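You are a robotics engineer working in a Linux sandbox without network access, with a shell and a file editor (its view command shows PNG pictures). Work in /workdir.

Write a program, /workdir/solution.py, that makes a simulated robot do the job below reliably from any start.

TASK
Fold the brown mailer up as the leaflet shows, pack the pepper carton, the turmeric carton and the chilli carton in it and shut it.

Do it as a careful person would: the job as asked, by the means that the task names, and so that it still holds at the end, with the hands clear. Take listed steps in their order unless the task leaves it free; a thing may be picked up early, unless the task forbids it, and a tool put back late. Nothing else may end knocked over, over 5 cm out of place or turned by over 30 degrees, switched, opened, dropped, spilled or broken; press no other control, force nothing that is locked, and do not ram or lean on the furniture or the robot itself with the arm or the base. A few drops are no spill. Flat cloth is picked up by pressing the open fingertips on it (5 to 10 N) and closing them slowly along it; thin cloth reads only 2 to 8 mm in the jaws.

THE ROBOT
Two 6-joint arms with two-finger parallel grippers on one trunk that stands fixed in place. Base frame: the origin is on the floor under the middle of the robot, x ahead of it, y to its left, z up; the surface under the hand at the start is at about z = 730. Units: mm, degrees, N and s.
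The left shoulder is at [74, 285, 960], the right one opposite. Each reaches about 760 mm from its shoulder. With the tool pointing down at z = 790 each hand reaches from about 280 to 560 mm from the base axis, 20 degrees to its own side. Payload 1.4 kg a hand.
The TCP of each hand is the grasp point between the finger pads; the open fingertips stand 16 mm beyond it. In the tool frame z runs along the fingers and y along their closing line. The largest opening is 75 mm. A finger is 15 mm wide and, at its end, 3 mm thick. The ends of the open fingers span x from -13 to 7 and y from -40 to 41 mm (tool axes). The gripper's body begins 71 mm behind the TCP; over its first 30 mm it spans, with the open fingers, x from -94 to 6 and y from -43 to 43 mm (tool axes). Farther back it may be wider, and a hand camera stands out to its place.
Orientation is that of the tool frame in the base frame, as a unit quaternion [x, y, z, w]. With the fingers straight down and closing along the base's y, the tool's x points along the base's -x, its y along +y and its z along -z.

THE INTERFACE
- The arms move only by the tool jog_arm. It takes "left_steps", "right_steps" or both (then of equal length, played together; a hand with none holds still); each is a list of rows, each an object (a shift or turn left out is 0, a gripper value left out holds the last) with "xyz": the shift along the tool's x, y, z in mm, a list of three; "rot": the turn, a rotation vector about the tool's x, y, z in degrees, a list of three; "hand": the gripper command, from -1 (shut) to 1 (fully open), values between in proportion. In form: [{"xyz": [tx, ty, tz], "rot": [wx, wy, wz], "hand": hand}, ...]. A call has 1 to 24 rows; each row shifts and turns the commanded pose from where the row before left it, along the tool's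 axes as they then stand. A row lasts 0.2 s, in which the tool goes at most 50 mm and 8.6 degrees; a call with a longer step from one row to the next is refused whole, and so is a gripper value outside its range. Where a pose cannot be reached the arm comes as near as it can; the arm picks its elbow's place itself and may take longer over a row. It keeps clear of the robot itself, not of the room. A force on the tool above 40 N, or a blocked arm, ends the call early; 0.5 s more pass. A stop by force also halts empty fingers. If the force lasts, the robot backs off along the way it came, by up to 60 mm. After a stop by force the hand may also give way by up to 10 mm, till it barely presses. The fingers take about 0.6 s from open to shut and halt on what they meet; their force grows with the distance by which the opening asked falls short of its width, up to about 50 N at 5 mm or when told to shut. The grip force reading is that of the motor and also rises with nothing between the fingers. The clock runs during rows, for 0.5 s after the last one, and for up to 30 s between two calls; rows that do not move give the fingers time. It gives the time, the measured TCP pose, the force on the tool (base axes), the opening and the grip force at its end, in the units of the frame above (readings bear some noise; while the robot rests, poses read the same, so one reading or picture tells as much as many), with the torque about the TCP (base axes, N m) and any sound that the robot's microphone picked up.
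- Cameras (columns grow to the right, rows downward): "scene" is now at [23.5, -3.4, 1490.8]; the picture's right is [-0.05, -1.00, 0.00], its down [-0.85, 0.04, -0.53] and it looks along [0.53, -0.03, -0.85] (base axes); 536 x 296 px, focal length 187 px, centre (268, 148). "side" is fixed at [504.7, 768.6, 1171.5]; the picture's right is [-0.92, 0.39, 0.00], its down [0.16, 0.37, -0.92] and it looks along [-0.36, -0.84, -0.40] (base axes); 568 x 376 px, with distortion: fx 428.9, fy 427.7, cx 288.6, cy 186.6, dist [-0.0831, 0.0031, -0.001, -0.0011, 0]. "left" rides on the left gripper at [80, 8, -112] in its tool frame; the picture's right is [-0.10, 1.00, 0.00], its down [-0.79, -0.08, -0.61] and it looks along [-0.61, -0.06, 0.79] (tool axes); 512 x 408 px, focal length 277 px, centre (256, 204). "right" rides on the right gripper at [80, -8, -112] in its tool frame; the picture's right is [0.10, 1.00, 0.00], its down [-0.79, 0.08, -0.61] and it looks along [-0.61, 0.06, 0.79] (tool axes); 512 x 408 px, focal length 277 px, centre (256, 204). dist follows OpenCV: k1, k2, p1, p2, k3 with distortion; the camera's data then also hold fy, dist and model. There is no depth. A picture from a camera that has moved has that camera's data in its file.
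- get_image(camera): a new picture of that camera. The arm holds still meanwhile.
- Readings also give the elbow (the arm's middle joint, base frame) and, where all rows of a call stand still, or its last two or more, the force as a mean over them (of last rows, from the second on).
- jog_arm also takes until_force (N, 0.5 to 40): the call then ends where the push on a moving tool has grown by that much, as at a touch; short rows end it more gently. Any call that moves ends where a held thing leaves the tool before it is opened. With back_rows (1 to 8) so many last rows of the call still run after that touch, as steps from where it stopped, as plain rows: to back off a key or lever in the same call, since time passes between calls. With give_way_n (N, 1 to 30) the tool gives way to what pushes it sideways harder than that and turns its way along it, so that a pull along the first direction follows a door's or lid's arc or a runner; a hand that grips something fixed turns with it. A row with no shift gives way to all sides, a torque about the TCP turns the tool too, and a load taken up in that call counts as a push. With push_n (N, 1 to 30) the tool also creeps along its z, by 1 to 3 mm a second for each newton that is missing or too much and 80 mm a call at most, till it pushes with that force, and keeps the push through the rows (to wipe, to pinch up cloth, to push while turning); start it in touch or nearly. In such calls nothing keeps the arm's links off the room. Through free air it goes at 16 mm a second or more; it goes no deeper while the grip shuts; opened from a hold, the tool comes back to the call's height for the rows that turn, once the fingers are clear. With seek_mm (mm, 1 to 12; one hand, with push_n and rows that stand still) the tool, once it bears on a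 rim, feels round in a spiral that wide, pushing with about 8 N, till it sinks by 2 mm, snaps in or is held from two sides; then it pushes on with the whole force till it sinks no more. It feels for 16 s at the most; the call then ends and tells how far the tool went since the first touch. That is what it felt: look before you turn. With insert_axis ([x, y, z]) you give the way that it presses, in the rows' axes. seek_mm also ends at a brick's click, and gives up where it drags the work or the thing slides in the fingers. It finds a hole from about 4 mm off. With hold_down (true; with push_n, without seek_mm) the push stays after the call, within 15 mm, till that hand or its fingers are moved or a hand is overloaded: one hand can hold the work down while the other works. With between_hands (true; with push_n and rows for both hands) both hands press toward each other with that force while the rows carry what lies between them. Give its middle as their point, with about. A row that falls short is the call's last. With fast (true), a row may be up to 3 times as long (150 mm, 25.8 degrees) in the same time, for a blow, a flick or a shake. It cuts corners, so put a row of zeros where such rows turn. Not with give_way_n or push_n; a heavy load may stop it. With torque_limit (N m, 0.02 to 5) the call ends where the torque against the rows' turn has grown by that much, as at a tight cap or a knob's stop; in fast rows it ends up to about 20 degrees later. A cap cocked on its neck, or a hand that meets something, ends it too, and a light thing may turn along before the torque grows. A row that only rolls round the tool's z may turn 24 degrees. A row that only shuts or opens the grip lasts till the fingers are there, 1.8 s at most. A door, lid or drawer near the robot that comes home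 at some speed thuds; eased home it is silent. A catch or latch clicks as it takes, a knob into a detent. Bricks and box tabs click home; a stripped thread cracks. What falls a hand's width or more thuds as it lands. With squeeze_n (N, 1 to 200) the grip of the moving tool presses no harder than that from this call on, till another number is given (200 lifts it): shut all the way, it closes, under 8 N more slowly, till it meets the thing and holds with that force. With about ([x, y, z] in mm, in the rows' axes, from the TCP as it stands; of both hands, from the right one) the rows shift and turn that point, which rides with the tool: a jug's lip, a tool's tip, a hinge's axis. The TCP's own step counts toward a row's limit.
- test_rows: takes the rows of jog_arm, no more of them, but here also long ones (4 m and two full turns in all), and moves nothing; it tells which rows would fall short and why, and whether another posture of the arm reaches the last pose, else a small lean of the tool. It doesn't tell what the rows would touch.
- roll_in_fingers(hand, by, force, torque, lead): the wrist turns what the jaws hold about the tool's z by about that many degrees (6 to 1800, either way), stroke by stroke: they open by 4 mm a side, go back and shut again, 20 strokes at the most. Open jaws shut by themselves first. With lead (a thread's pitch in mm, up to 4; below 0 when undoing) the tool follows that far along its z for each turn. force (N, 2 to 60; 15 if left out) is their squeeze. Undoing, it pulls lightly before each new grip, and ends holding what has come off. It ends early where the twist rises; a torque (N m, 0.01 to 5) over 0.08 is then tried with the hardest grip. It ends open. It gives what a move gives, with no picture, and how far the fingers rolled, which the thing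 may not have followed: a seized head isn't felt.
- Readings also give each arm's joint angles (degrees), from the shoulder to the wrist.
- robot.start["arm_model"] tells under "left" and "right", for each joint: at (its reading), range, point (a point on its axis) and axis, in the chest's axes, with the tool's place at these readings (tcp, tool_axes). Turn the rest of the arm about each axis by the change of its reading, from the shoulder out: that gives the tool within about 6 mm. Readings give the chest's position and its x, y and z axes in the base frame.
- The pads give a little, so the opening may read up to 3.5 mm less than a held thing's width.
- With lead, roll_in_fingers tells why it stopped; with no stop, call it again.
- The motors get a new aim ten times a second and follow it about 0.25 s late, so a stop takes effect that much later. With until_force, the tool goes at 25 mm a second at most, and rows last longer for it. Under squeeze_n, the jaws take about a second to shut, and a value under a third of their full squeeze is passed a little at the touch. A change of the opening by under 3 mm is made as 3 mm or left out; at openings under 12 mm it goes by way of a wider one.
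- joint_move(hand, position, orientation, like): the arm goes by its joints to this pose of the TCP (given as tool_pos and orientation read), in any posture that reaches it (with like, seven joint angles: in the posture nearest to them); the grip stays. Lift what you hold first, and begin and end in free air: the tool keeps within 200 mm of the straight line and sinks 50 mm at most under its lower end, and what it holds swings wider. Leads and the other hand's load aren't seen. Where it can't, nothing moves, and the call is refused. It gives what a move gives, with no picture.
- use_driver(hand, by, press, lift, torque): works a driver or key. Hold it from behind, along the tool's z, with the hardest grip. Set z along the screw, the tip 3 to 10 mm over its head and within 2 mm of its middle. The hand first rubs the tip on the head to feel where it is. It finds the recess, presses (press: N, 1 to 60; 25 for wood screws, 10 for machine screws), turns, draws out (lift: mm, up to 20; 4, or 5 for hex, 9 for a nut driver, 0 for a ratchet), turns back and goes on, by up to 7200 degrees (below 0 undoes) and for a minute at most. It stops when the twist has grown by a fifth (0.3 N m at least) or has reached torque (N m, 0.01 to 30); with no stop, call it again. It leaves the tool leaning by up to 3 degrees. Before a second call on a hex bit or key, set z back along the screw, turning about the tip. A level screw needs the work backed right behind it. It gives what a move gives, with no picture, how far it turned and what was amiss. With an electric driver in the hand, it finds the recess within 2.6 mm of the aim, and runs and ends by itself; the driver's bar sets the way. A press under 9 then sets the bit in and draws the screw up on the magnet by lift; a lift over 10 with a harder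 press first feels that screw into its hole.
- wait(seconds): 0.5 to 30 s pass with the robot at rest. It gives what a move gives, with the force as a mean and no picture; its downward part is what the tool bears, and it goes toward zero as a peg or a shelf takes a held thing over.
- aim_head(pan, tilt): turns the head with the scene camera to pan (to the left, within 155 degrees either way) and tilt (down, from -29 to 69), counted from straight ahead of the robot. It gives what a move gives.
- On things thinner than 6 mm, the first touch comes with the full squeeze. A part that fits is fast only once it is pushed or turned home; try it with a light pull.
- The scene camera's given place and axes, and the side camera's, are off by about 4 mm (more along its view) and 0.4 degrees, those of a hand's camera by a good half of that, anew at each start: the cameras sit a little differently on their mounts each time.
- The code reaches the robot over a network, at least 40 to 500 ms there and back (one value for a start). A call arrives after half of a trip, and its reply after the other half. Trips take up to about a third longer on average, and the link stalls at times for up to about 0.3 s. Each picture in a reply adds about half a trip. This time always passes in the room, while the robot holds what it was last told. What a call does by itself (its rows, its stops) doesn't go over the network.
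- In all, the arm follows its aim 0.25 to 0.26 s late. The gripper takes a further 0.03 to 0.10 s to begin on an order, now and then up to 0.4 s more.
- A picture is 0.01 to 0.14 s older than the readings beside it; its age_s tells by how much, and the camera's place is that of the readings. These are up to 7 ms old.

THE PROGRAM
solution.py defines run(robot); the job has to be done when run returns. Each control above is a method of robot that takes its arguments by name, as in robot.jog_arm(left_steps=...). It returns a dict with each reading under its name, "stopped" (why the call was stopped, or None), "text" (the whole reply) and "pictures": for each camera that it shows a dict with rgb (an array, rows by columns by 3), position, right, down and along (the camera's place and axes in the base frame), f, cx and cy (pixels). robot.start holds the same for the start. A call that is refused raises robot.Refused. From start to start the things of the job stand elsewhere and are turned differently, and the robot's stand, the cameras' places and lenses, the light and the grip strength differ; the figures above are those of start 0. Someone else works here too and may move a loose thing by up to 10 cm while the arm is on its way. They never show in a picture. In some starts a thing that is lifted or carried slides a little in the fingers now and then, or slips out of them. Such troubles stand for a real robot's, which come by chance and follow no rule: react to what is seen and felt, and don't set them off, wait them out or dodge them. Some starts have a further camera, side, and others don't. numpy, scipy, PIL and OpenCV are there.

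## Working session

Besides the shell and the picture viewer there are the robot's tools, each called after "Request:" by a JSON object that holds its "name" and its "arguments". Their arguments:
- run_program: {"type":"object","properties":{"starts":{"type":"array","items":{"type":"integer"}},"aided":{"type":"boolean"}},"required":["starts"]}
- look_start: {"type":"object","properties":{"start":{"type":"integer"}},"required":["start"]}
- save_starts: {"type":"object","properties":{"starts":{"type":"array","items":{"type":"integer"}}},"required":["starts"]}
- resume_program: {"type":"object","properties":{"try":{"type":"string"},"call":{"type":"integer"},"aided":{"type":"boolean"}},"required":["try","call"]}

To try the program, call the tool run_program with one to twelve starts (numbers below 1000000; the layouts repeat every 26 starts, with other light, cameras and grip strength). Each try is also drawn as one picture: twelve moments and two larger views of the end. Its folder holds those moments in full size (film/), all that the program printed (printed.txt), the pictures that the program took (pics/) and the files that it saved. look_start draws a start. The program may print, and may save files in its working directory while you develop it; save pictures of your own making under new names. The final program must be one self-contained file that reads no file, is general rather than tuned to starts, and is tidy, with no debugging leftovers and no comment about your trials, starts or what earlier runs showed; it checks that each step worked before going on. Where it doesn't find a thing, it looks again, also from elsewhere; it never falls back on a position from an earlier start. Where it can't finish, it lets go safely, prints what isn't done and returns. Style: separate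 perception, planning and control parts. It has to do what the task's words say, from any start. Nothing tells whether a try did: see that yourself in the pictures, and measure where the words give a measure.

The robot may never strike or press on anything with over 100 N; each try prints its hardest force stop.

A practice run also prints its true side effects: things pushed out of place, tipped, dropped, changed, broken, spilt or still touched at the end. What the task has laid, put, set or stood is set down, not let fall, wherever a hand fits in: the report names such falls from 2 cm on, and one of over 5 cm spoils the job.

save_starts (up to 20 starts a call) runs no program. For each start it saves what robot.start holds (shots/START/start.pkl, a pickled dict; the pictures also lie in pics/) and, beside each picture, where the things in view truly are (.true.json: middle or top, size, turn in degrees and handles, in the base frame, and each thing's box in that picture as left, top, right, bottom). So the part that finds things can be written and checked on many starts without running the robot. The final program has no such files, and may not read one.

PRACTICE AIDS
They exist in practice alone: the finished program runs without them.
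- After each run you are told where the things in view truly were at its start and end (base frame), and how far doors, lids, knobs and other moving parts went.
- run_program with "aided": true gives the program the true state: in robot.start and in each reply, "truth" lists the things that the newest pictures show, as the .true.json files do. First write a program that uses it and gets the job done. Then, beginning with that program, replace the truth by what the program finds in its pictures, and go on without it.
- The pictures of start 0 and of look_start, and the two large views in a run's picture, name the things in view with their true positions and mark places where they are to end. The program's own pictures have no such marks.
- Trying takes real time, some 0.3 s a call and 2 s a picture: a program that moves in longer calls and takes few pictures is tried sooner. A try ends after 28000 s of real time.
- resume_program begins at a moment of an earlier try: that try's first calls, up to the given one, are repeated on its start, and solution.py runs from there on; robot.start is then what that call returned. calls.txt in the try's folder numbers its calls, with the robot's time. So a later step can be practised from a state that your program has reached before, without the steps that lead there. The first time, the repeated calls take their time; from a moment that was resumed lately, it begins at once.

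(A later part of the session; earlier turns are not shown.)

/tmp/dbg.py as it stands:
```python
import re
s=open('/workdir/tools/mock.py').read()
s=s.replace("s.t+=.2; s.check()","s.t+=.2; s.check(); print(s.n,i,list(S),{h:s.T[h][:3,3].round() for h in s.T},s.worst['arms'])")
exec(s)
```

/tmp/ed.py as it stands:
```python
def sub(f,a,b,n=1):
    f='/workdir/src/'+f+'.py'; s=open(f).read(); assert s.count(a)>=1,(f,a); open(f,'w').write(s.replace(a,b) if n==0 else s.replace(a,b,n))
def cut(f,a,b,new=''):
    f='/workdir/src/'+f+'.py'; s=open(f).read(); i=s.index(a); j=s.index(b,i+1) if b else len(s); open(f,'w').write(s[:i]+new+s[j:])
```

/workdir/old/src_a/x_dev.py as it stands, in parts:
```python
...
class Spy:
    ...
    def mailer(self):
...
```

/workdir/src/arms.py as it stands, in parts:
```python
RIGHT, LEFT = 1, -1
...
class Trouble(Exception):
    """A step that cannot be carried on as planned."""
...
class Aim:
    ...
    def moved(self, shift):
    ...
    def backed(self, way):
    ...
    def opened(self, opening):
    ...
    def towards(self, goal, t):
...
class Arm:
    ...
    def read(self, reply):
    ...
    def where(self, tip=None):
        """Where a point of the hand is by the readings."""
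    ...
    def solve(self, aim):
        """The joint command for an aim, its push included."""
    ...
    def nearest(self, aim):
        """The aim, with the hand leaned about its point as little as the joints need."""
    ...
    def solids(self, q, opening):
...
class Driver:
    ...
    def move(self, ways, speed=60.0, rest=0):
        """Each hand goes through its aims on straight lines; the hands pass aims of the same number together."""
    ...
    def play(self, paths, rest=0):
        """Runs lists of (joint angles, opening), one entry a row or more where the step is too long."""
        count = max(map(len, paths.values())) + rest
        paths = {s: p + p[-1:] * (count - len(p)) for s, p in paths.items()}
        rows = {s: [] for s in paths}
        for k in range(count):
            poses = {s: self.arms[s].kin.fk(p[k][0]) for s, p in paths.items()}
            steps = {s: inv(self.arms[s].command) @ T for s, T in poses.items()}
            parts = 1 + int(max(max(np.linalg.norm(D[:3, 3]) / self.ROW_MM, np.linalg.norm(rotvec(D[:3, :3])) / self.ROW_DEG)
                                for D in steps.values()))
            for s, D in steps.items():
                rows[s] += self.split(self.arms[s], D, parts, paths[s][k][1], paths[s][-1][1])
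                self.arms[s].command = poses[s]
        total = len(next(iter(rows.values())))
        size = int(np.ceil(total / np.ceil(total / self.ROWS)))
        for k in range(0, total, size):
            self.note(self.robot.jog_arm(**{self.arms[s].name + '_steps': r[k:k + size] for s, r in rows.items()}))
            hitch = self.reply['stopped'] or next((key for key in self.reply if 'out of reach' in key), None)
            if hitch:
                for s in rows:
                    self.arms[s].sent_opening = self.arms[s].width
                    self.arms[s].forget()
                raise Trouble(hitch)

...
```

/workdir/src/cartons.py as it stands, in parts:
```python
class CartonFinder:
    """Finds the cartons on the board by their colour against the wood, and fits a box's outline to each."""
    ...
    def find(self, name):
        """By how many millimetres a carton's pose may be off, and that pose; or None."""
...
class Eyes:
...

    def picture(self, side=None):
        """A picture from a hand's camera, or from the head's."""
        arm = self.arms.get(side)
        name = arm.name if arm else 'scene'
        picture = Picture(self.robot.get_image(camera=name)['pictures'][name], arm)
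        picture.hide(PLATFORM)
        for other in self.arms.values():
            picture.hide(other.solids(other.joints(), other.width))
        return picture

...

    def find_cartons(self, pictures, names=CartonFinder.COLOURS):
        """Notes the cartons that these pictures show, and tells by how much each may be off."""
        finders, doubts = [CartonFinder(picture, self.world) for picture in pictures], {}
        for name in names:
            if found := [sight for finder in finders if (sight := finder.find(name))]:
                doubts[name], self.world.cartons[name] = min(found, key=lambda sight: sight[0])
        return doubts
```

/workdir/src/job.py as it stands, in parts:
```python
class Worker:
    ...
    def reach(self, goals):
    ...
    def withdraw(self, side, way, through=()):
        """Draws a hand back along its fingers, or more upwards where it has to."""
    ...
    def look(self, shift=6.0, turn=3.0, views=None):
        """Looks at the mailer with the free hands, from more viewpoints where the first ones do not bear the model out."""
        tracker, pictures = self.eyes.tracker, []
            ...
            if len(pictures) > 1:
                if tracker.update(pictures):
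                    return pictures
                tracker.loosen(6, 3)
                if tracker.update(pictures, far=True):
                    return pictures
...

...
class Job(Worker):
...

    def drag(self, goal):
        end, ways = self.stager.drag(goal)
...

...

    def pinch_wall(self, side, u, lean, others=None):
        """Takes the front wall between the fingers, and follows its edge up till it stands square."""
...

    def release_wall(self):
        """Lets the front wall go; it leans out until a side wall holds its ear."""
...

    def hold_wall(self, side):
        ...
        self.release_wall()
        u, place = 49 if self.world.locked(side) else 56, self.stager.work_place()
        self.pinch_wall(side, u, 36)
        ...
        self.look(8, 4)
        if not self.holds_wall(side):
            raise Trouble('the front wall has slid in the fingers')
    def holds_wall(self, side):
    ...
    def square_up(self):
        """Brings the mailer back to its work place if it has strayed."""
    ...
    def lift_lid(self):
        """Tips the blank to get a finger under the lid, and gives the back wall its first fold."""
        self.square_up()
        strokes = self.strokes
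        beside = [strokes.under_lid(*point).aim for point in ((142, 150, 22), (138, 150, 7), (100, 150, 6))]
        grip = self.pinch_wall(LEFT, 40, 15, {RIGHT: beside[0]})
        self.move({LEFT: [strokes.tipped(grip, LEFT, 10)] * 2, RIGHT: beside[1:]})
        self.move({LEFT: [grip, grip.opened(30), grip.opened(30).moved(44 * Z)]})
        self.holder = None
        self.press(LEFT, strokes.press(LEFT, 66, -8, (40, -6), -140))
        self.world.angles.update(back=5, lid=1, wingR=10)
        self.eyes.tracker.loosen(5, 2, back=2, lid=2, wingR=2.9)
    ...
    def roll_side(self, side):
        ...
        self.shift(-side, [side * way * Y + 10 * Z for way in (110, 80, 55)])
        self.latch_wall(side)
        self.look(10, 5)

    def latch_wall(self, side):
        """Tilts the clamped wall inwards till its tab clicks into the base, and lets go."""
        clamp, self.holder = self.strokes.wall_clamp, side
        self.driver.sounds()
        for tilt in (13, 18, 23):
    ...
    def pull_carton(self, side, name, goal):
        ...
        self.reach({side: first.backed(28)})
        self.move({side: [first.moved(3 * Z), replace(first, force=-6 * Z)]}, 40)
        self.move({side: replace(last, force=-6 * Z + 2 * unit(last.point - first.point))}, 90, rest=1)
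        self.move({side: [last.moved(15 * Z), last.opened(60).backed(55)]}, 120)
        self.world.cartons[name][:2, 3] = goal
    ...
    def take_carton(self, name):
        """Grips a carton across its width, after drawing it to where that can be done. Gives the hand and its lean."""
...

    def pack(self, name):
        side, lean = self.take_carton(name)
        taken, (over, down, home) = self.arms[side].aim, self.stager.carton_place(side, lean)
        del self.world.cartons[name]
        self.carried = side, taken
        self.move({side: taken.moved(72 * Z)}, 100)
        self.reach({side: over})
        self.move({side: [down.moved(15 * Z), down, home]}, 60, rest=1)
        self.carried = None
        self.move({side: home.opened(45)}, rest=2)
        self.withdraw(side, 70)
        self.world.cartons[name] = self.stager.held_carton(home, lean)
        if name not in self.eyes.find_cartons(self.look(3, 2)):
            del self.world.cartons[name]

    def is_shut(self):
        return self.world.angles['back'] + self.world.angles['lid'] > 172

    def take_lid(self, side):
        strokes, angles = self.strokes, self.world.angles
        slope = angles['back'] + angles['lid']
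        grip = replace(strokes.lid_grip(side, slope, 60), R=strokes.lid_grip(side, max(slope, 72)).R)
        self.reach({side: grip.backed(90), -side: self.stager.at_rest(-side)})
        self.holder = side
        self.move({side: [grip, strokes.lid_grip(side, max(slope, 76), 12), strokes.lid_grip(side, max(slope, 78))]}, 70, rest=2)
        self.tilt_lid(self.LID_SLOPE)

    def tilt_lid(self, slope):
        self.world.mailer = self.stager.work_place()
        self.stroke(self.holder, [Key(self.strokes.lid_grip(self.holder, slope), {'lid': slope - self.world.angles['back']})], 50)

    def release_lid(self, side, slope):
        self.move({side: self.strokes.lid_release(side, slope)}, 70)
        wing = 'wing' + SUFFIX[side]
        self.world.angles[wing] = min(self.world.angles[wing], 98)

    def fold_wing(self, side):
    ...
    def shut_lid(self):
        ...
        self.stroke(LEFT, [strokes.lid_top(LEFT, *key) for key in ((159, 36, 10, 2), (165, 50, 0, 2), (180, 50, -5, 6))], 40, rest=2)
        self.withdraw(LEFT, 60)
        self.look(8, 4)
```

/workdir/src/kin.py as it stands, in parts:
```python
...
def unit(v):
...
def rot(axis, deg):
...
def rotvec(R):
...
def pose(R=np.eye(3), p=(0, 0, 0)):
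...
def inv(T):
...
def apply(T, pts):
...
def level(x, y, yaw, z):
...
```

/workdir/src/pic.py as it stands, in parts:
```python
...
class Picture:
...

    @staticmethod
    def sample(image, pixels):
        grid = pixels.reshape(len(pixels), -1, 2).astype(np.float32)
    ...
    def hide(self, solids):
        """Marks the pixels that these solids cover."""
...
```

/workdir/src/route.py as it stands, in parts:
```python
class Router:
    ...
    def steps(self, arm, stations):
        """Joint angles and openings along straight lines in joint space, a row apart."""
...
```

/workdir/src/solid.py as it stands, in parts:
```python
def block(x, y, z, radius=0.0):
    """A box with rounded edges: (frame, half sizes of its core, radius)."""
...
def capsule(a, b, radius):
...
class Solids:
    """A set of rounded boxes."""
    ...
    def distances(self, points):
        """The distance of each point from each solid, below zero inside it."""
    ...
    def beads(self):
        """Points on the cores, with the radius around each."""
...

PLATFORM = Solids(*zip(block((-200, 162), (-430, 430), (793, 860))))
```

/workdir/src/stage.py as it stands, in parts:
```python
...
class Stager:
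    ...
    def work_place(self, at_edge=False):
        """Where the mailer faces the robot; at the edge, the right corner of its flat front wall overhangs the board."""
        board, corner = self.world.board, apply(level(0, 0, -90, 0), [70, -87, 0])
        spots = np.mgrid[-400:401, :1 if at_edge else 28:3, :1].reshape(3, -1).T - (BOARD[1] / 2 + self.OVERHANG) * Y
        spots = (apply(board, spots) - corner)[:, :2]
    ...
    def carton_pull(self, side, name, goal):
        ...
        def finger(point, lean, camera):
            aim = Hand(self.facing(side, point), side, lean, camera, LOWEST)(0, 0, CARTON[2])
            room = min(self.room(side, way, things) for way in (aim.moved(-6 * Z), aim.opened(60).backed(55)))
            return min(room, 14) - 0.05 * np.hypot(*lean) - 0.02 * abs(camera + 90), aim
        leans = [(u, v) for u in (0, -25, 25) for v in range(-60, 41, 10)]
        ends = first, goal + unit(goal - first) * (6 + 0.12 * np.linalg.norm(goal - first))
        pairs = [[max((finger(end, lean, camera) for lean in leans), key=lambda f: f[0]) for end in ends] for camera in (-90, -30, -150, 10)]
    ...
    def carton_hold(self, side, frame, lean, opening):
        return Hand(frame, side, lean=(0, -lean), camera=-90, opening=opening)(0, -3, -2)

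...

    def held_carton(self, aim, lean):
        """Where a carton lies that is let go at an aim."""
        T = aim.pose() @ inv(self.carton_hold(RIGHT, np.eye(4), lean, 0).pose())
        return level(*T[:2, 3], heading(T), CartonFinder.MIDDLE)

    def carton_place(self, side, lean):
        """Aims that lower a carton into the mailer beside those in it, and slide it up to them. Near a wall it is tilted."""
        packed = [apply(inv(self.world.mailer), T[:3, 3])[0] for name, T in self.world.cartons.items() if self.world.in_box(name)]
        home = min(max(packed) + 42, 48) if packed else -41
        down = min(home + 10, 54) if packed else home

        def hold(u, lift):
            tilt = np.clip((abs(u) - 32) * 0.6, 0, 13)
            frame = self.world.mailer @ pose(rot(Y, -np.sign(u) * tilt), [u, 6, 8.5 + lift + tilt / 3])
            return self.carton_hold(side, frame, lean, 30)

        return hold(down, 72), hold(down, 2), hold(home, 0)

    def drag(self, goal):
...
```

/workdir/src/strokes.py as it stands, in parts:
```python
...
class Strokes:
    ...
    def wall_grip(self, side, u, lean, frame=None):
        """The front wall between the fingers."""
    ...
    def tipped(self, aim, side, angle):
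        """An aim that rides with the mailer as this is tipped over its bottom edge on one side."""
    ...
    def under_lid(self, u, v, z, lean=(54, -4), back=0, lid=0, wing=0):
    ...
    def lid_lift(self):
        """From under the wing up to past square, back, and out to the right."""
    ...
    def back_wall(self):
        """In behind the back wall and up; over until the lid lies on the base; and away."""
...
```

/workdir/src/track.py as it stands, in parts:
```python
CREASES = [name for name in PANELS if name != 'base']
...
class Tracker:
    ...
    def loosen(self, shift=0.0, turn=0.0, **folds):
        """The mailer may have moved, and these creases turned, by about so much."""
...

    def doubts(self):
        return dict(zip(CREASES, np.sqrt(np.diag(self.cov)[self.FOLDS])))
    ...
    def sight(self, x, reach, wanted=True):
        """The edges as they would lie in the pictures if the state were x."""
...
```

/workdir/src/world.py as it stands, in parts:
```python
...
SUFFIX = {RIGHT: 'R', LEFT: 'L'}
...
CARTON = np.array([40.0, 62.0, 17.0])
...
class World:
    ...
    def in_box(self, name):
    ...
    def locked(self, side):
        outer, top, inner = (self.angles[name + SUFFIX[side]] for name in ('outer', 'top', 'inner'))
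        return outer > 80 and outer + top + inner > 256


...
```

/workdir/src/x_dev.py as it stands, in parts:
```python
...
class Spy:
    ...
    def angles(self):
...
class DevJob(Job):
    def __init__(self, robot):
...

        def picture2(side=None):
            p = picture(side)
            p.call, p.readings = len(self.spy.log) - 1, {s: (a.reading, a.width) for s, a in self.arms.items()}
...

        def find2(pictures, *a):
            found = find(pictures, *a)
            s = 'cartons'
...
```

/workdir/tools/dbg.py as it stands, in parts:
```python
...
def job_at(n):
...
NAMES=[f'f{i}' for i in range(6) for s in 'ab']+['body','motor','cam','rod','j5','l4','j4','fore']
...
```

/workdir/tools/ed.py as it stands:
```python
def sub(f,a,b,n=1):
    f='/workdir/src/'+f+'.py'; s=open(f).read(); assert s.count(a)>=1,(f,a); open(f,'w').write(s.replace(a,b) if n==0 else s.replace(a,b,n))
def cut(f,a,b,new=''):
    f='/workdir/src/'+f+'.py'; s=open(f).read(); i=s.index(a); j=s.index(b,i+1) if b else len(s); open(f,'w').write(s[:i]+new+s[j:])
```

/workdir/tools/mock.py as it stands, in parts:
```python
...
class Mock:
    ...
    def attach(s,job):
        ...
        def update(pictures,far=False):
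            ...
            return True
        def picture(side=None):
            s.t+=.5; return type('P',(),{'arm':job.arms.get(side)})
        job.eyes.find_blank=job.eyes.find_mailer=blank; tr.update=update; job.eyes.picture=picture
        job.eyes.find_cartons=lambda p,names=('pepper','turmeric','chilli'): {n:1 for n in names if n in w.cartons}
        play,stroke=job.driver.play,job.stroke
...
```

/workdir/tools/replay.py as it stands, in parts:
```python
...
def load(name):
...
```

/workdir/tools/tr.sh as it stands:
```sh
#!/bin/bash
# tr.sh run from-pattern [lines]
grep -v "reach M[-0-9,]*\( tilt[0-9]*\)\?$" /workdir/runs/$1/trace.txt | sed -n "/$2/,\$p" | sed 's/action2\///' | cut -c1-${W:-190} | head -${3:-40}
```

```bash
cd /workdir && W=200 tools/tr.sh 038_start6 "#73 " 30 | sed 's/\(look.*\]\) [a-z].*/\1/' ; W=150 tools/tr.sh 038_start1 "laying" 26 | grep -v "look\|== lay"; python3 - <<'Q'
import pickle
L=pickle.load(open('/workdir/runs/038_start14/log.pkl','rb'))['log']
for k in (179,192):
    r=L[k]['reply']; print(k,{a:b for a,b in r.items() if ('left' in a and 'moment' not in a and 'orient' not in a) or 'reach' in a})
Q
```

```text
#73 110s look19 r 0.85 0.1s dM[-5.3 -4.1  0.3]
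#73 110s look20 l 0.79 0.1s dM[-5.3 -4.   0.3]
#76 115s look21 r 0.76 0.2s dM[-5.2 -4.1  0.4]
#76 115s look22 l 0.75 0.1s dM[-5.2 -4.1  0.3]
#78 120s fold_front/press M408,49,-87 |l [-5 27 -3] F[ 1  5 15] w0
#79 123s fold_front M408,48,-86 front=40 |r [ 71 -86  26] F[-0 -5 -1] w0
#80 126s fold_front M408,48,-86 front=146 fearR=-16 |r [ 72 -19  17] F[ 3 -7  9] w0
#81 128s fold_front M408,48,-86 front=75 fearR=-4 |r [ 70 -72  38] F[-2  2 -1] w0
#82 129s withdraw/shift M408,50,-86 fearL=-4 |l [11 34 32] F[-2  5 -2] w0
#85 133s look23 rl 0.75 1.2s dM[-4.7 -4.5 -0.5]
#85 133s == lifting the lid
#87 141s lift_lid/pinch_wall M408,48,-87 front=89 |l [ 41 -45  37] F[ 1 -3  1] w1
#88 143s lift_lid M409,50,-87 tilt10 outerL=7 |r [100 147   5] F[-1  9 -3] w0 |l [ 49 -44  46] F[-1  2  3] w1
#89 145s lift_lid M408,54,-86 tilt4 outerL=2 front=75 wingR=2 |l [ 40 -46  79] F[-0  0 -2] w30
#91 153s lift_lid/press M408,55,-85 back=6 wingR=12 |l [ 71 -10  -4] F[ 7 -0 16] w0
#92 153s look24 r 0.83 0.1s dM[-3.1 -0.3  0.6]
#94 161s lift_lid M407,53,-83 back=35 wingR=22 |r [148 128  30] F[  0 -10  -3] w0
#94 161s TROUBLE stopped in row 16 (right hand): the force on the tool passed its limit at 40 N (the readings are from after the stop); the commanded pose is now the measured one
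#95 163s withdraw/shift M407,53,-83 |r [151 130  84] F[ 0 -6  0] w0
#96 165s withdraw/shift M407,53,-83 |l [ 89 -11  52] F[-1 -1 -2] w0
#97 166s clear_hands/shift M407,53,-83 |r [151 129 134] F[0 4 0] w0
#98 168s clear_hands/shift M407,53,-83 |l [153  -6 206] F[-1  1 -1] w0
#101 172s look25 rl 0.48 REJECTED 2.9s
#101 172s look26 rl 0.48 FAR REJECTED 10.6s
#102 188s withdraw/shift M407,53,-83 |r [67 -6 47] F[-0  1 -3] w75
#103 190s withdraw/shift M407,53,-83 |l [63  7 64] F[-1  1 -1] w75
#104 191s clear_hands/shift M407,53,-83 |r [ 86  -8 111] F[ 1 -2 -4] w75
#105 192s clear_hands/shift M407,53,-83 |l [ 88  12 123] F[ 1 -2 -3] w75
#108 197s look27 s 0.79 1.1s dM[-3.6  1.5  0.3]
#111 202s look28 rl 0.81 2.9s dM[-4.5 -2.1  0.1]
#27 52s drag M388,2,-63 |r [ 27 -63  -2] F[4 4 7] w0 |l [84 76 -1] F[ 5 -2  7] w0
#28 54s drag M386,2,-72 |r [ 14 -73  -2] F[4 4 8] w0 |l [64 88 -1] F[ 7 -4 10] w0
#29 55s drag M386,1,-74 |r [ 12 -74  -2] F[3 4 8] w0 |l [58 90 -1] F[ 8 -4 10] w0
#30 57s drag M386,1,-74 |r [ 15 -74  24] F[ 0  0 -2] w0 |l [57 90 25] F[-4  1 -2] w0
#35 66s drag M388,3,-78 |r [ 82 -20  -2] F[2 5 8] w0 |l [137  29  -0] F[ 4 -5  7] w0
#36 68s drag M389,3,-83 |r [ 77 -33  -2] F[2 6 7] w0 |l [133  44  -0] F[ 3 -6  7] w0
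#37 69s drag M389,2,-85 |r [ 75 -37  -2] F[3 5 8] w0 |l [131  47  -0] F[ 4 -6  9] w0
#38 70s drag M390,2,-86 |r [ 75 -38  -2] F[2 4 8] w0 |l [128  50  -0] F[ 5 -5  9] w0
#39 72s drag M389,2,-86 |r [ 76 -37  25] F[-1  1 -2] w0 |l [128  48  25] F[-1  1 -2] w0
#44 80s drag M389,2,-86 |r [86 -8 -2] F[ 2  4 10] w0 |l [139   3  -1] F[ 1 -3 10] w0
#45 81s drag M389,2,-86 |r [85 -9 -2] F[1 5 9] w0 |l [137   3  -1] F[ 1 -2 12] w0
#46 82s drag M389,2,-86 |r [ 85 -10  -2] F[ 2  6 10] w0 |l [137   3  -0] F[ 2 -4 10] w0
#47 84s drag M389,2,-86 |r [ 85 -12  -2] F[1 6 9] w0 |l [138   4  -0] F[ 2 -4  9] w0
#48 85s drag M388,2,-87 |r [ 84 -15  -2] F[1 5 9] w0 |l [137   4  -0] F[ 3 -5  8] w0
#49 86s drag M387,2,-87 |r [ 86 -14  23] F[-2  3 -1] w0 |l [136   7  25] F[-1  4 -1] w0
179 {'left_tool_pos': [259.3, 226.8, 876.4], 'left_contact_force': [2.4, 0.0, 0.7], 'left_gripper_width': 74.8, 'left_grasp_force': 0.1, 'left_joint angles': [21.0, -23.0, 0.0, 147.6, 30.9, 91.4, 1.2], 'left_elbow': [-18.0, 329.9, 1203.0], 'left hand out of reach, approached as far as the arm can': "row 2 (row 2: the arm would meet the robot's body; short by 10.0 mm and 3.0 degrees)", "left joints allow a turn about the tool's z of": [130.0, -130.0]}
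192 {'left_tool_pos': [245.7, 279.5, 886.6], 'left_contact_force': [1.8, -0.9, 1.2], 'left_gripper_width': 74.8, 'left_grasp_force': 0.1, 'left_joint angles': [6.4, -17.6, 0.0, 140.1, 45.4, 90.8, 2.9], 'left_elbow': [-0.1, 307.0, 1212.0], 'left hand out of reach, approached as far as the arm can': "row 9 (row 9: the arm would meet the robot's body; short by 14.0 mm and 7.0 degrees)", "left joints allow a turn about the tool's z of": [130.0, -120.0]}
```

```bash
cd /workdir/tools && cat > /tmp/t2.py <<'Q'
import sys; sys.path.insert(0,'/workdir/tools')
from dbg import *
job=job_at(14); arm=job.arms[-1]; print(arm.kin.base, arm.kin.points[:3], arm.kin.limits.T)
for q in ([21,-23,147.6,30.9,91.4,1.2],[6.4,-17.6,140.1,45.4,90.8,2.9]):
    so=arm.solids(np.array(q),75); p,r=so.beads(); d=(PLATFORM.distances(p)-r)[0]
    rad=np.linalg.norm(p[:,:2]-arm.kin.base[:2],axis=1)-r
    print('plat',d.min(),NAMES[so.owner[d.argmin()]])
    for k in (12,13,14,15,16): m=so.owner==k; print(NAMES[k],rad[m].min().round(),p[m][rad[m].argmin()].round(), end='; ')
    print()
job=job_at(6); w=job.world; w.mailer=level(407,53,-83,741)
for M in (level(407,53,-83,741),level(398,54,-90,741)):
    w.mailer=M; a=job.arms[1]
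    print([int(a.solve(a.nearest(k.aim))[2]) for k in job.strokes.lid_lift()], [int(a.solve(a.nearest(k.aim))[2]) for k in job.strokes.back_wall()[0]], int(a.solve(job.strokes.under_lid(142,150,22).aim)[2]))
Q
python3 /tmp/t2.py; sed -n '/def margin/,/def torques/p' ../src/kin.py | head -12
```

```text
[ 60.  300.  919.1] [[  60.   300.   919.1]
 [  73.9  285.6  960. ]
 [ 138.8  218.9 1207. ]] [[-148.  -88.    2.  -88.    2. -118.]
 [ 173.  118.  175.   88.  178.  118.]]
plat 69.42121221012326 cam
body 166.0 [219. 240. 964.]; motor 150.0 [ 228.  235. 1054.]; cam 77.0 [136. 269. 949.]; rod 88.0 [149. 273. 945.]; j5 194.0 [ 269.  220. 1065.]; 
plat 77.75545270043966 f1
body 160.0 [224. 300. 981.]; motor 163.0 [ 252.  278. 1067.]; cam 70.0 [135. 302. 985.]; rod 80.0 [144. 293. 979.]; j5 209.0 [ 297.  273. 1068.]; 
[25, 25, 26, 28, 24, 25, 49, 58, 25, 28, 25, 26] [26, 24, 24, 25, 49, 65] -2
[49, 46, 43, 47, 52, 58, 71, 76, 58, 48, 39, 39] [39, 26, 52, 58, 71, 79] 50
    def margin(self, q):
        """Degrees left to the nearest joint limit."""
        room = np.minimum(q - self.limits[:, 0], self.limits[:, 1] - q)
        room[2] -= 20.0
        return float(room.min())
```

```bash
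cd /workdir/tools && sed -n 1,27p ../src/solid.py && sed -n '/def hide/,/^    def [a-z]/p' ../src/pic.py && python3 - <<'Q'
from ed import *
# robot's body
sub('solid',"PLATFORM = Solids(*zip(block((-200, 162), (-430, 430), (793, 860))))",
"TRUNK = Solids(*zip(block((-200, 162), (-430, 430), (793, 860)), *(capsule((60, y, 860), (60, y, 985), 66) for y in (-300, 300))))")
for f in ('cartons','route','stage'): sub(f,'PLATFORM','TRUNK',0)
for f in ('mock.py','dbg.py'):
    s=open(f).read().replace('(PLATFORM.distances(p)-r)[0]','(TRUNK.distances(p)-r).min(0)').replace('PLATFORM','TRUNK'); open(f,'w').write(s)
# slow elbow near full stretch
sub('arms','''            parts = 1 + int(max(max(np.linalg.norm(D[:3, 3]) / self.ROW_MM, np.linalg.norm(rotvec(D[:3, :3])) / self.ROW_DEG)
                                for D in steps.values()))
''','''            parts = 1 + int(max(self.haste(D, paths[s][max(k - 1, 0)][0], paths[s][k][0]) for s, D in steps.items()))
''')
sub('arms','''    @staticmethod
    def split(''','''    def haste(self, step, before, after):
        """How many rows a step is worth; an elbow that is almost straight has to go slowly."""
        elbow = 5 * abs(after[2] - before[2]) / max(min(before[2], after[2]), 20)
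        return max(np.linalg.norm(step[:3, 3]) / self.ROW_MM, np.linalg.norm(rotvec(step[:3, :3])) / self.ROW_DEG, elbow)

    @staticmethod
    def split(''')
sub('stage',"np.mgrid[-400:401, :1 if at_edge else 28:3, :1]","np.mgrid[-400:401, slice(1) if at_edge else slice(-9, 28, 3), :1]")
# pinch always sets the mailer in place
cut('job','    def pinch_wall(self','    def release_wall','''    def pinch_wall(self, side, u, lean):
        """Takes the front wall between the fingers, follows its edge up and draws the mailer to its work place."""
        grip, front = self.strokes.wall_grip(side, u, lean), np.radians(self.world.angles['front'])
        slack, drop = 52 * np.cos(front), 52 * (1 - np.sin(front))
        around = grip.moved(-slack / 2 * self.world.mailer[:3, 1] - drop * Z).opened(34 + abs(slack))
        self.reach({side: around.backed(48 + drop)})
        self.holder = side
        self.move({side: [around, grip]}, rest=2)
        if self.arms[side].width < 0.6:
            raise Trouble('the front wall is not between the fingers')
        place = self.stager.work_place()
        self.move({side: self.strokes.wall_grip(side, u, lean, place)}, 40)
        self.world.mailer, self.world.angles['front'] = place, 90.0

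''')
cut('job',"        u, place = 49 if self.world.locked(side)","        if not self.holds_wall(side):",'''        self.pinch_wall(side, 49 if self.world.locked(side) else 56, 36)
        self.move({side: replace(self.arms[side].aim, force=-8 * Z)}, 40)
        self.look(8, 4)
''')
cut('job',"        self.square_up()\n        strokes = self.strokes\n        beside","        self.move({LEFT: [grip, grip.opened(30)",'''        self.pinch_wall(LEFT, 40, 15)
        self.look(8, 4)
        strokes, grip = self.strokes, self.arms[LEFT].aim
        beside = [strokes.under_lid(*point).aim for point in ((142, 150, 22), (138, 150, 7), (100, 150, 6))]
        self.reach({RIGHT: beside[0]})
        self.move({LEFT: [strokes.tipped(grip, LEFT, 10)] * 2, RIGHT: beside[1:]})
''')
sub('job',"self.world.angles.update(back=5, lid=1, wingR=10)","self.world.angles.update(front=74, back=5, lid=1, wingR=10)")
# locked walls
sub('world','''        outer, top, inner = (self.angles[name + SUFFIX[side]] for name in ('outer', 'top', 'inner'))
        return outer > 80 and outer + top + inner > 256
''','''        """Whether a side wall stands by itself: one that is not latched springs half open."""
        return self.angles['outer' + SUFFIX[side]] > 80
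''')
sub('track','''    def doubts(self):''','''    def settle(self, **folds):
        """These creases are known to be at these angles."""
        self.world.angles.update(folds)
        rows = [self.FOLDS.start + CREASES.index(name) for name in folds]
        self.cov[rows] = self.cov[:, rows] = 0
        self.cov[rows, rows] = 1

    def doubts(self):''')
sub('job','''        self.latch_wall(side)
        self.look(10, 5)
''','''        self.latch_wall(side)
        self.eyes.tracker.loosen(wingR=9, wingL=9, back=9)
        self.look(10, 5)
        if self.world.locked(side):
            folds = dict(outer=89.5, top=87, inner=93, fear=89.5, bear=89.5)
            self.eyes.tracker.settle(**{name + SUFFIX[side]: angle for name, angle in folds.items()})
''')
sub('job',"replace(first, force=-6 * Z)]","replace(first, force=-11 * Z)]")
sub('job',"replace(last, force=-6 * Z + 2 * unit(last.point - first.point))}, 90","replace(last, force=-11 * Z)}, 70")
sub('job',"self.move({side: [last.moved(15 * Z), last","self.move({side: [last.moved(15 * Z - 10 * unit(last.point - first.point)), last")
sub('stage',"(6 + 0.12 * np.linalg.norm(goal - first))","(12 + 0.06 * np.linalg.norm(goal - first))")
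sub('stage',"aim.moved(-6 * Z)","aim.moved(-8 * Z)")
# packing
sub('stage',"opening=opening)(0, -3, -2)","opening=opening)(0, -3, 0)")
cut('stage','    def held_carton(self','    def drag(self','''    def held_carton(self, aim, lean):
        """The pose of a carton in a hand at an aim."""
        return aim.pose() @ inv(self.carton_hold(RIGHT, np.eye(4), lean, 0).pose())

    def carton_place(self, side, lean, nudge=0.0):
        """Aims over the first free slot, down in it, at its end and open there. Near a wall the carton is tilted."""
        packed = [apply(inv(self.world.mailer), T[:3, 3])[0] for name, T in self.world.cartons.items() if self.world.in_box(name)]
        down, home = max(self.SLOTS, key=lambda slot: min([abs(slot[1] - u) for u in packed] + [30]))

        def hold(u, lift):
            tilt = np.clip((abs(u) - 32) * 0.75, 0, 14)
            frame = self.world.mailer @ pose(rot(Y, -np.sign(u) * tilt), [u, 6, 9.5 + lift + tilt / 3])
            return self.carton_hold(side, frame, lean, 30)

        last = hold(home, 0)
        return hold(down + nudge, 72), hold(down + nudge, 1.5), last, last.moved(1.5 * self.world.mailer[:3, 0]).opened(44)

''')
sub('stage',"    LANES = ","    SLOTS = [(-42, -48.5), (5, -4), (46, 41)]\n    LANES = ")
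cut('job','    def pack(self, name):','    def is_shut','''    def pack(self, name):
        side, lean = self.take_carton(name)
        arm, tracker = self.arms[side], self.eyes.tracker
        del self.world.cartons[name]
        self.holder, self.carried = side, (side, arm.aim)
        self.move({side: arm.aim.moved(72 * Z)}, 100)
        self.reach({side: self.stager.carton_place(side, lean)[0]})
        tracker.loosen(3, 1.5)
        if not tracker.update([self.eyes.picture(side, self.stager.held_carton(arm.aim, lean))]):
            self.look()
        home, free = self.lower_carton(side, lean)
        self.move({side: home}, 40, rest=1)
        self.holder = self.carried = None
        self.move({side: free}, rest=2)
        self.withdraw(side, 70)
        self.see_packed(name)

    def lower_carton(self, side, lean):
        """Lowers the carried carton to the mailer's floor, a little to one side if it lands on something."""
        for nudge in (0, 3.5, -3.5):
            over, down, *last = self.stager.carton_place(side, lean, nudge)
            self.reach({side: over})
            self.move({side: [down.towards(over, 0.25), down]}, 50, rest=1)
            if self.arms[side].where()[2] < down.point[2] + 4.5:
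                return last
            self.move({side: over}, 80)
        raise Trouble('the carton does not go down')

    def see_packed(self, name):
        """Looks into the mailer, from more viewpoints if the first do not show a carton."""
        for first in range(len(self.BOX_VIEWS)):
            pictures = self.look(4, 2, self.BOX_VIEWS[first:] + self.BOX_VIEWS[:first])
            if name in self.eyes.find_cartons(pictures, doubt=10):
                return

''')
sub('cartons','''    def picture(self, side=None):
        """A picture from a hand's camera, or from the head's."""''','''    def picture(self, side=None, carton=None):
        """A picture from a hand's camera or the head's, without the robot and a carton that it holds."""''')
sub('cartons','''        return picture

    def find_blank''','''        if carton is not None:
            picture.hide(Solids([carton], [CARTON / 2], [3.0]))
        return picture

    def find_blank''')
sub('cartons','names=CartonFinder.COLOURS):','names=CartonFinder.COLOURS, doubt=np.inf):')
sub('cartons','if (sight := finder.find(name))]','if (sight := finder.find(name)) and sight[0] < doubt]')
sub('job','''        self.withdraw(LEFT, 60)
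        self.look(8, 4)''','''        self.withdraw(LEFT, 115)
        self.world.angles.update(back=90, lid=90)
        self.eyes.tracker.loosen(back=9, lid=9)
        self.look(8, 4)''')
sub('x_dev','def picture2(side=None):\n            p = picture(side)','def picture2(side=None, *a):\n            p = picture(side, *a)')
sub('x_dev','def find2(pictures, *a):\n            found = find(pictures, *a)','def find2(pictures, *a, **k):\n            found = find(pictures, *a, **k)')
s=open('mock.py').read()
s=s.replace("def picture(side=None):\n","def picture(side=None,carton=None):\n            if carton is not None: s.held=1\n")
s=s.replace("job.eyes.find_cartons=lambda p,names=('pepper','turmeric','chilli'): {n:1 for n in names if n in w.cartons}",
"""def fc(p,names=('pepper','turmeric','chilli'),doubt=0):
            if doubt:
                for k,n in enumerate(names):
                    if n not in w.cartons: w.cartons[n]=w.mailer@pose(p=[job.stager.SLOTS[k][1],6,9])
            return {n:1 for n in names if n in w.cartons}
        job.eyes.find_cartons=fc""")
open('mock.py','w').write(s)
Q
cd /workdir && tools/mk.sh dev && START=1,6,10,13 python3 tools/mock.py 2>&1 | cut -c1-170 | head -40
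```

```text
def block(x, y, z, radius=0.0):
    """A box with rounded edges: (frame, half sizes of its core, radius)."""
    lo, hi = np.sort(np.array([x, y, z], float), axis=1).T
    return pose(np.eye(3), (lo + hi) / 2), (hi - lo) / 2 - radius, radius


def capsule(a, b, radius):
    a, b = np.asarray(a, float), np.asarray(b, float)
    z = unit(b - a)
    x = unit(np.cross(z, [0.3, 0.5, 0.8]))
    return pose(np.column_stack([x, np.cross(z, x), z]), (a + b) / 2), np.array([0, 0, np.linalg.norm(b - a) / 2]), radius


class Solids:
    """A set of rounded boxes."""

    def __init__(self, frames, halves, radii):
        self.frames, self.halves, self.radii = np.array(frames), np.array(halves), np.array(radii)
        grids = []
        for half, radius in zip(self.halves, self.radii):
            ticks = [np.linspace(-h, h, 1 + int(np.ceil(2 * h / max(25.0, radius)))) for h in half]
            grids.append(np.stack(np.meshgrid(*ticks), -1).reshape(-1, 3))
        self.owner = np.repeat(np.arange(len(grids)), [len(g) for g in grids])
        self.grid = np.concatenate(grids)

    def hide(self, solids):
        """Marks the pixels that these solids cover."""
        points, radii = solids.beads()
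        pixels, depth = self.project(points)
        for k in range(len(solids.radii)):
            own = (solids.owner == k) & (depth > radii + 20)
            if own.any():
                ring = np.array([(np.cos(a), np.sin(a)) for a in np.arange(8) * np.pi / 4])
                rim = pixels[own, None] + ((radii[own] + 2) * self.f / depth[own] + 2)[:, None, None] * ring
                cv2.fillConvexPoly(self.free, cv2.convexHull(np.clip(rim, -3e3, 3e3).reshape(-1, 2).astype(np.int32)), 0.0)


class TopView:
    """A picture laid out on the board's plane, where flat things are found by their pattern."""
    STEP = 3.0
    AREA = np.array([[-100.0, -750.0], [1200.0, 750.0]])

    def __init__(self, picture, z):
        self.picture, self.z = picture, z
        x, y = np.meshgrid(*[np.arange(lo, hi, self.STEP) for lo, hi in self.AREA.T])
        self.points = np.dstack([x, y, np.full_like(x, z)])
        pixels, _ = picture.project(self.points)
        self.tones = picture.sample(picture.tones, pixels)
        self.free = picture.sample(picture.free, pixels) > 0.99

    def match(self, images, patterns, yaws):
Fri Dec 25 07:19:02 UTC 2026
######## start 1
 101s pinch_wall/reach    !!arms=5f5
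 104s lift_lid/pinch_wall    !!arms=-15f5
 105s lift_lid/pinch_wall    !!arms=-10f5
 106s go_to_view/reach    !!arms=-13f5
 108s go_to_view/reach    !!arms=-8f4
 450s go_to_view/reach    !!lm=1j6
ALL DONE 494.9999999999871
cpu 33
######## start 6
 103s pinch_wall/reach    !!arms=12f5
 106s lift_lid/pinch_wall    !!arms=-6f5
 107s lift_lid/pinch_wall    !!arms=-15f4
 108s go_to_view/reach    !!arms=-7f5
 112s go_to_view/reach    !!arms=7body
 369s take_carton/reach    !!rm=3j3
 374s work/pack         !!rm=3j3
 445s take_lid/reach    !!lm=3j4
ALL DONE 516.399999999987
cpu 35
######## start 10
    TROUBLE no free way (12 mm short)
While lifting the lid: no free way (12 mm short).
    TROUBLE no free way (12 mm short)
While lifting the lid: no free way (12 mm short).
    TROUBLE no free way (12 mm short)
While lifting the lid: no free way (12 mm short).
CRASH ensure:1726 < ensure:2210 < work:1737 < run:2229 Failure('lifting the lid')
cpu 11
######## start 13
    TROUBLE no free way (12 mm short)
While lifting the lid: no free way (12 mm short).
    TROUBLE no free way (12 mm short)
While lifting the lid: no free way (12 mm short).
    TROUBLE no free way (12 mm short)
While lifting the lid: no free way (12 mm short).
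CRASH ensure:1726 < ensure:2210 < work:1737 < run:2229 Failure('lifting the lid')
cpu 10
```

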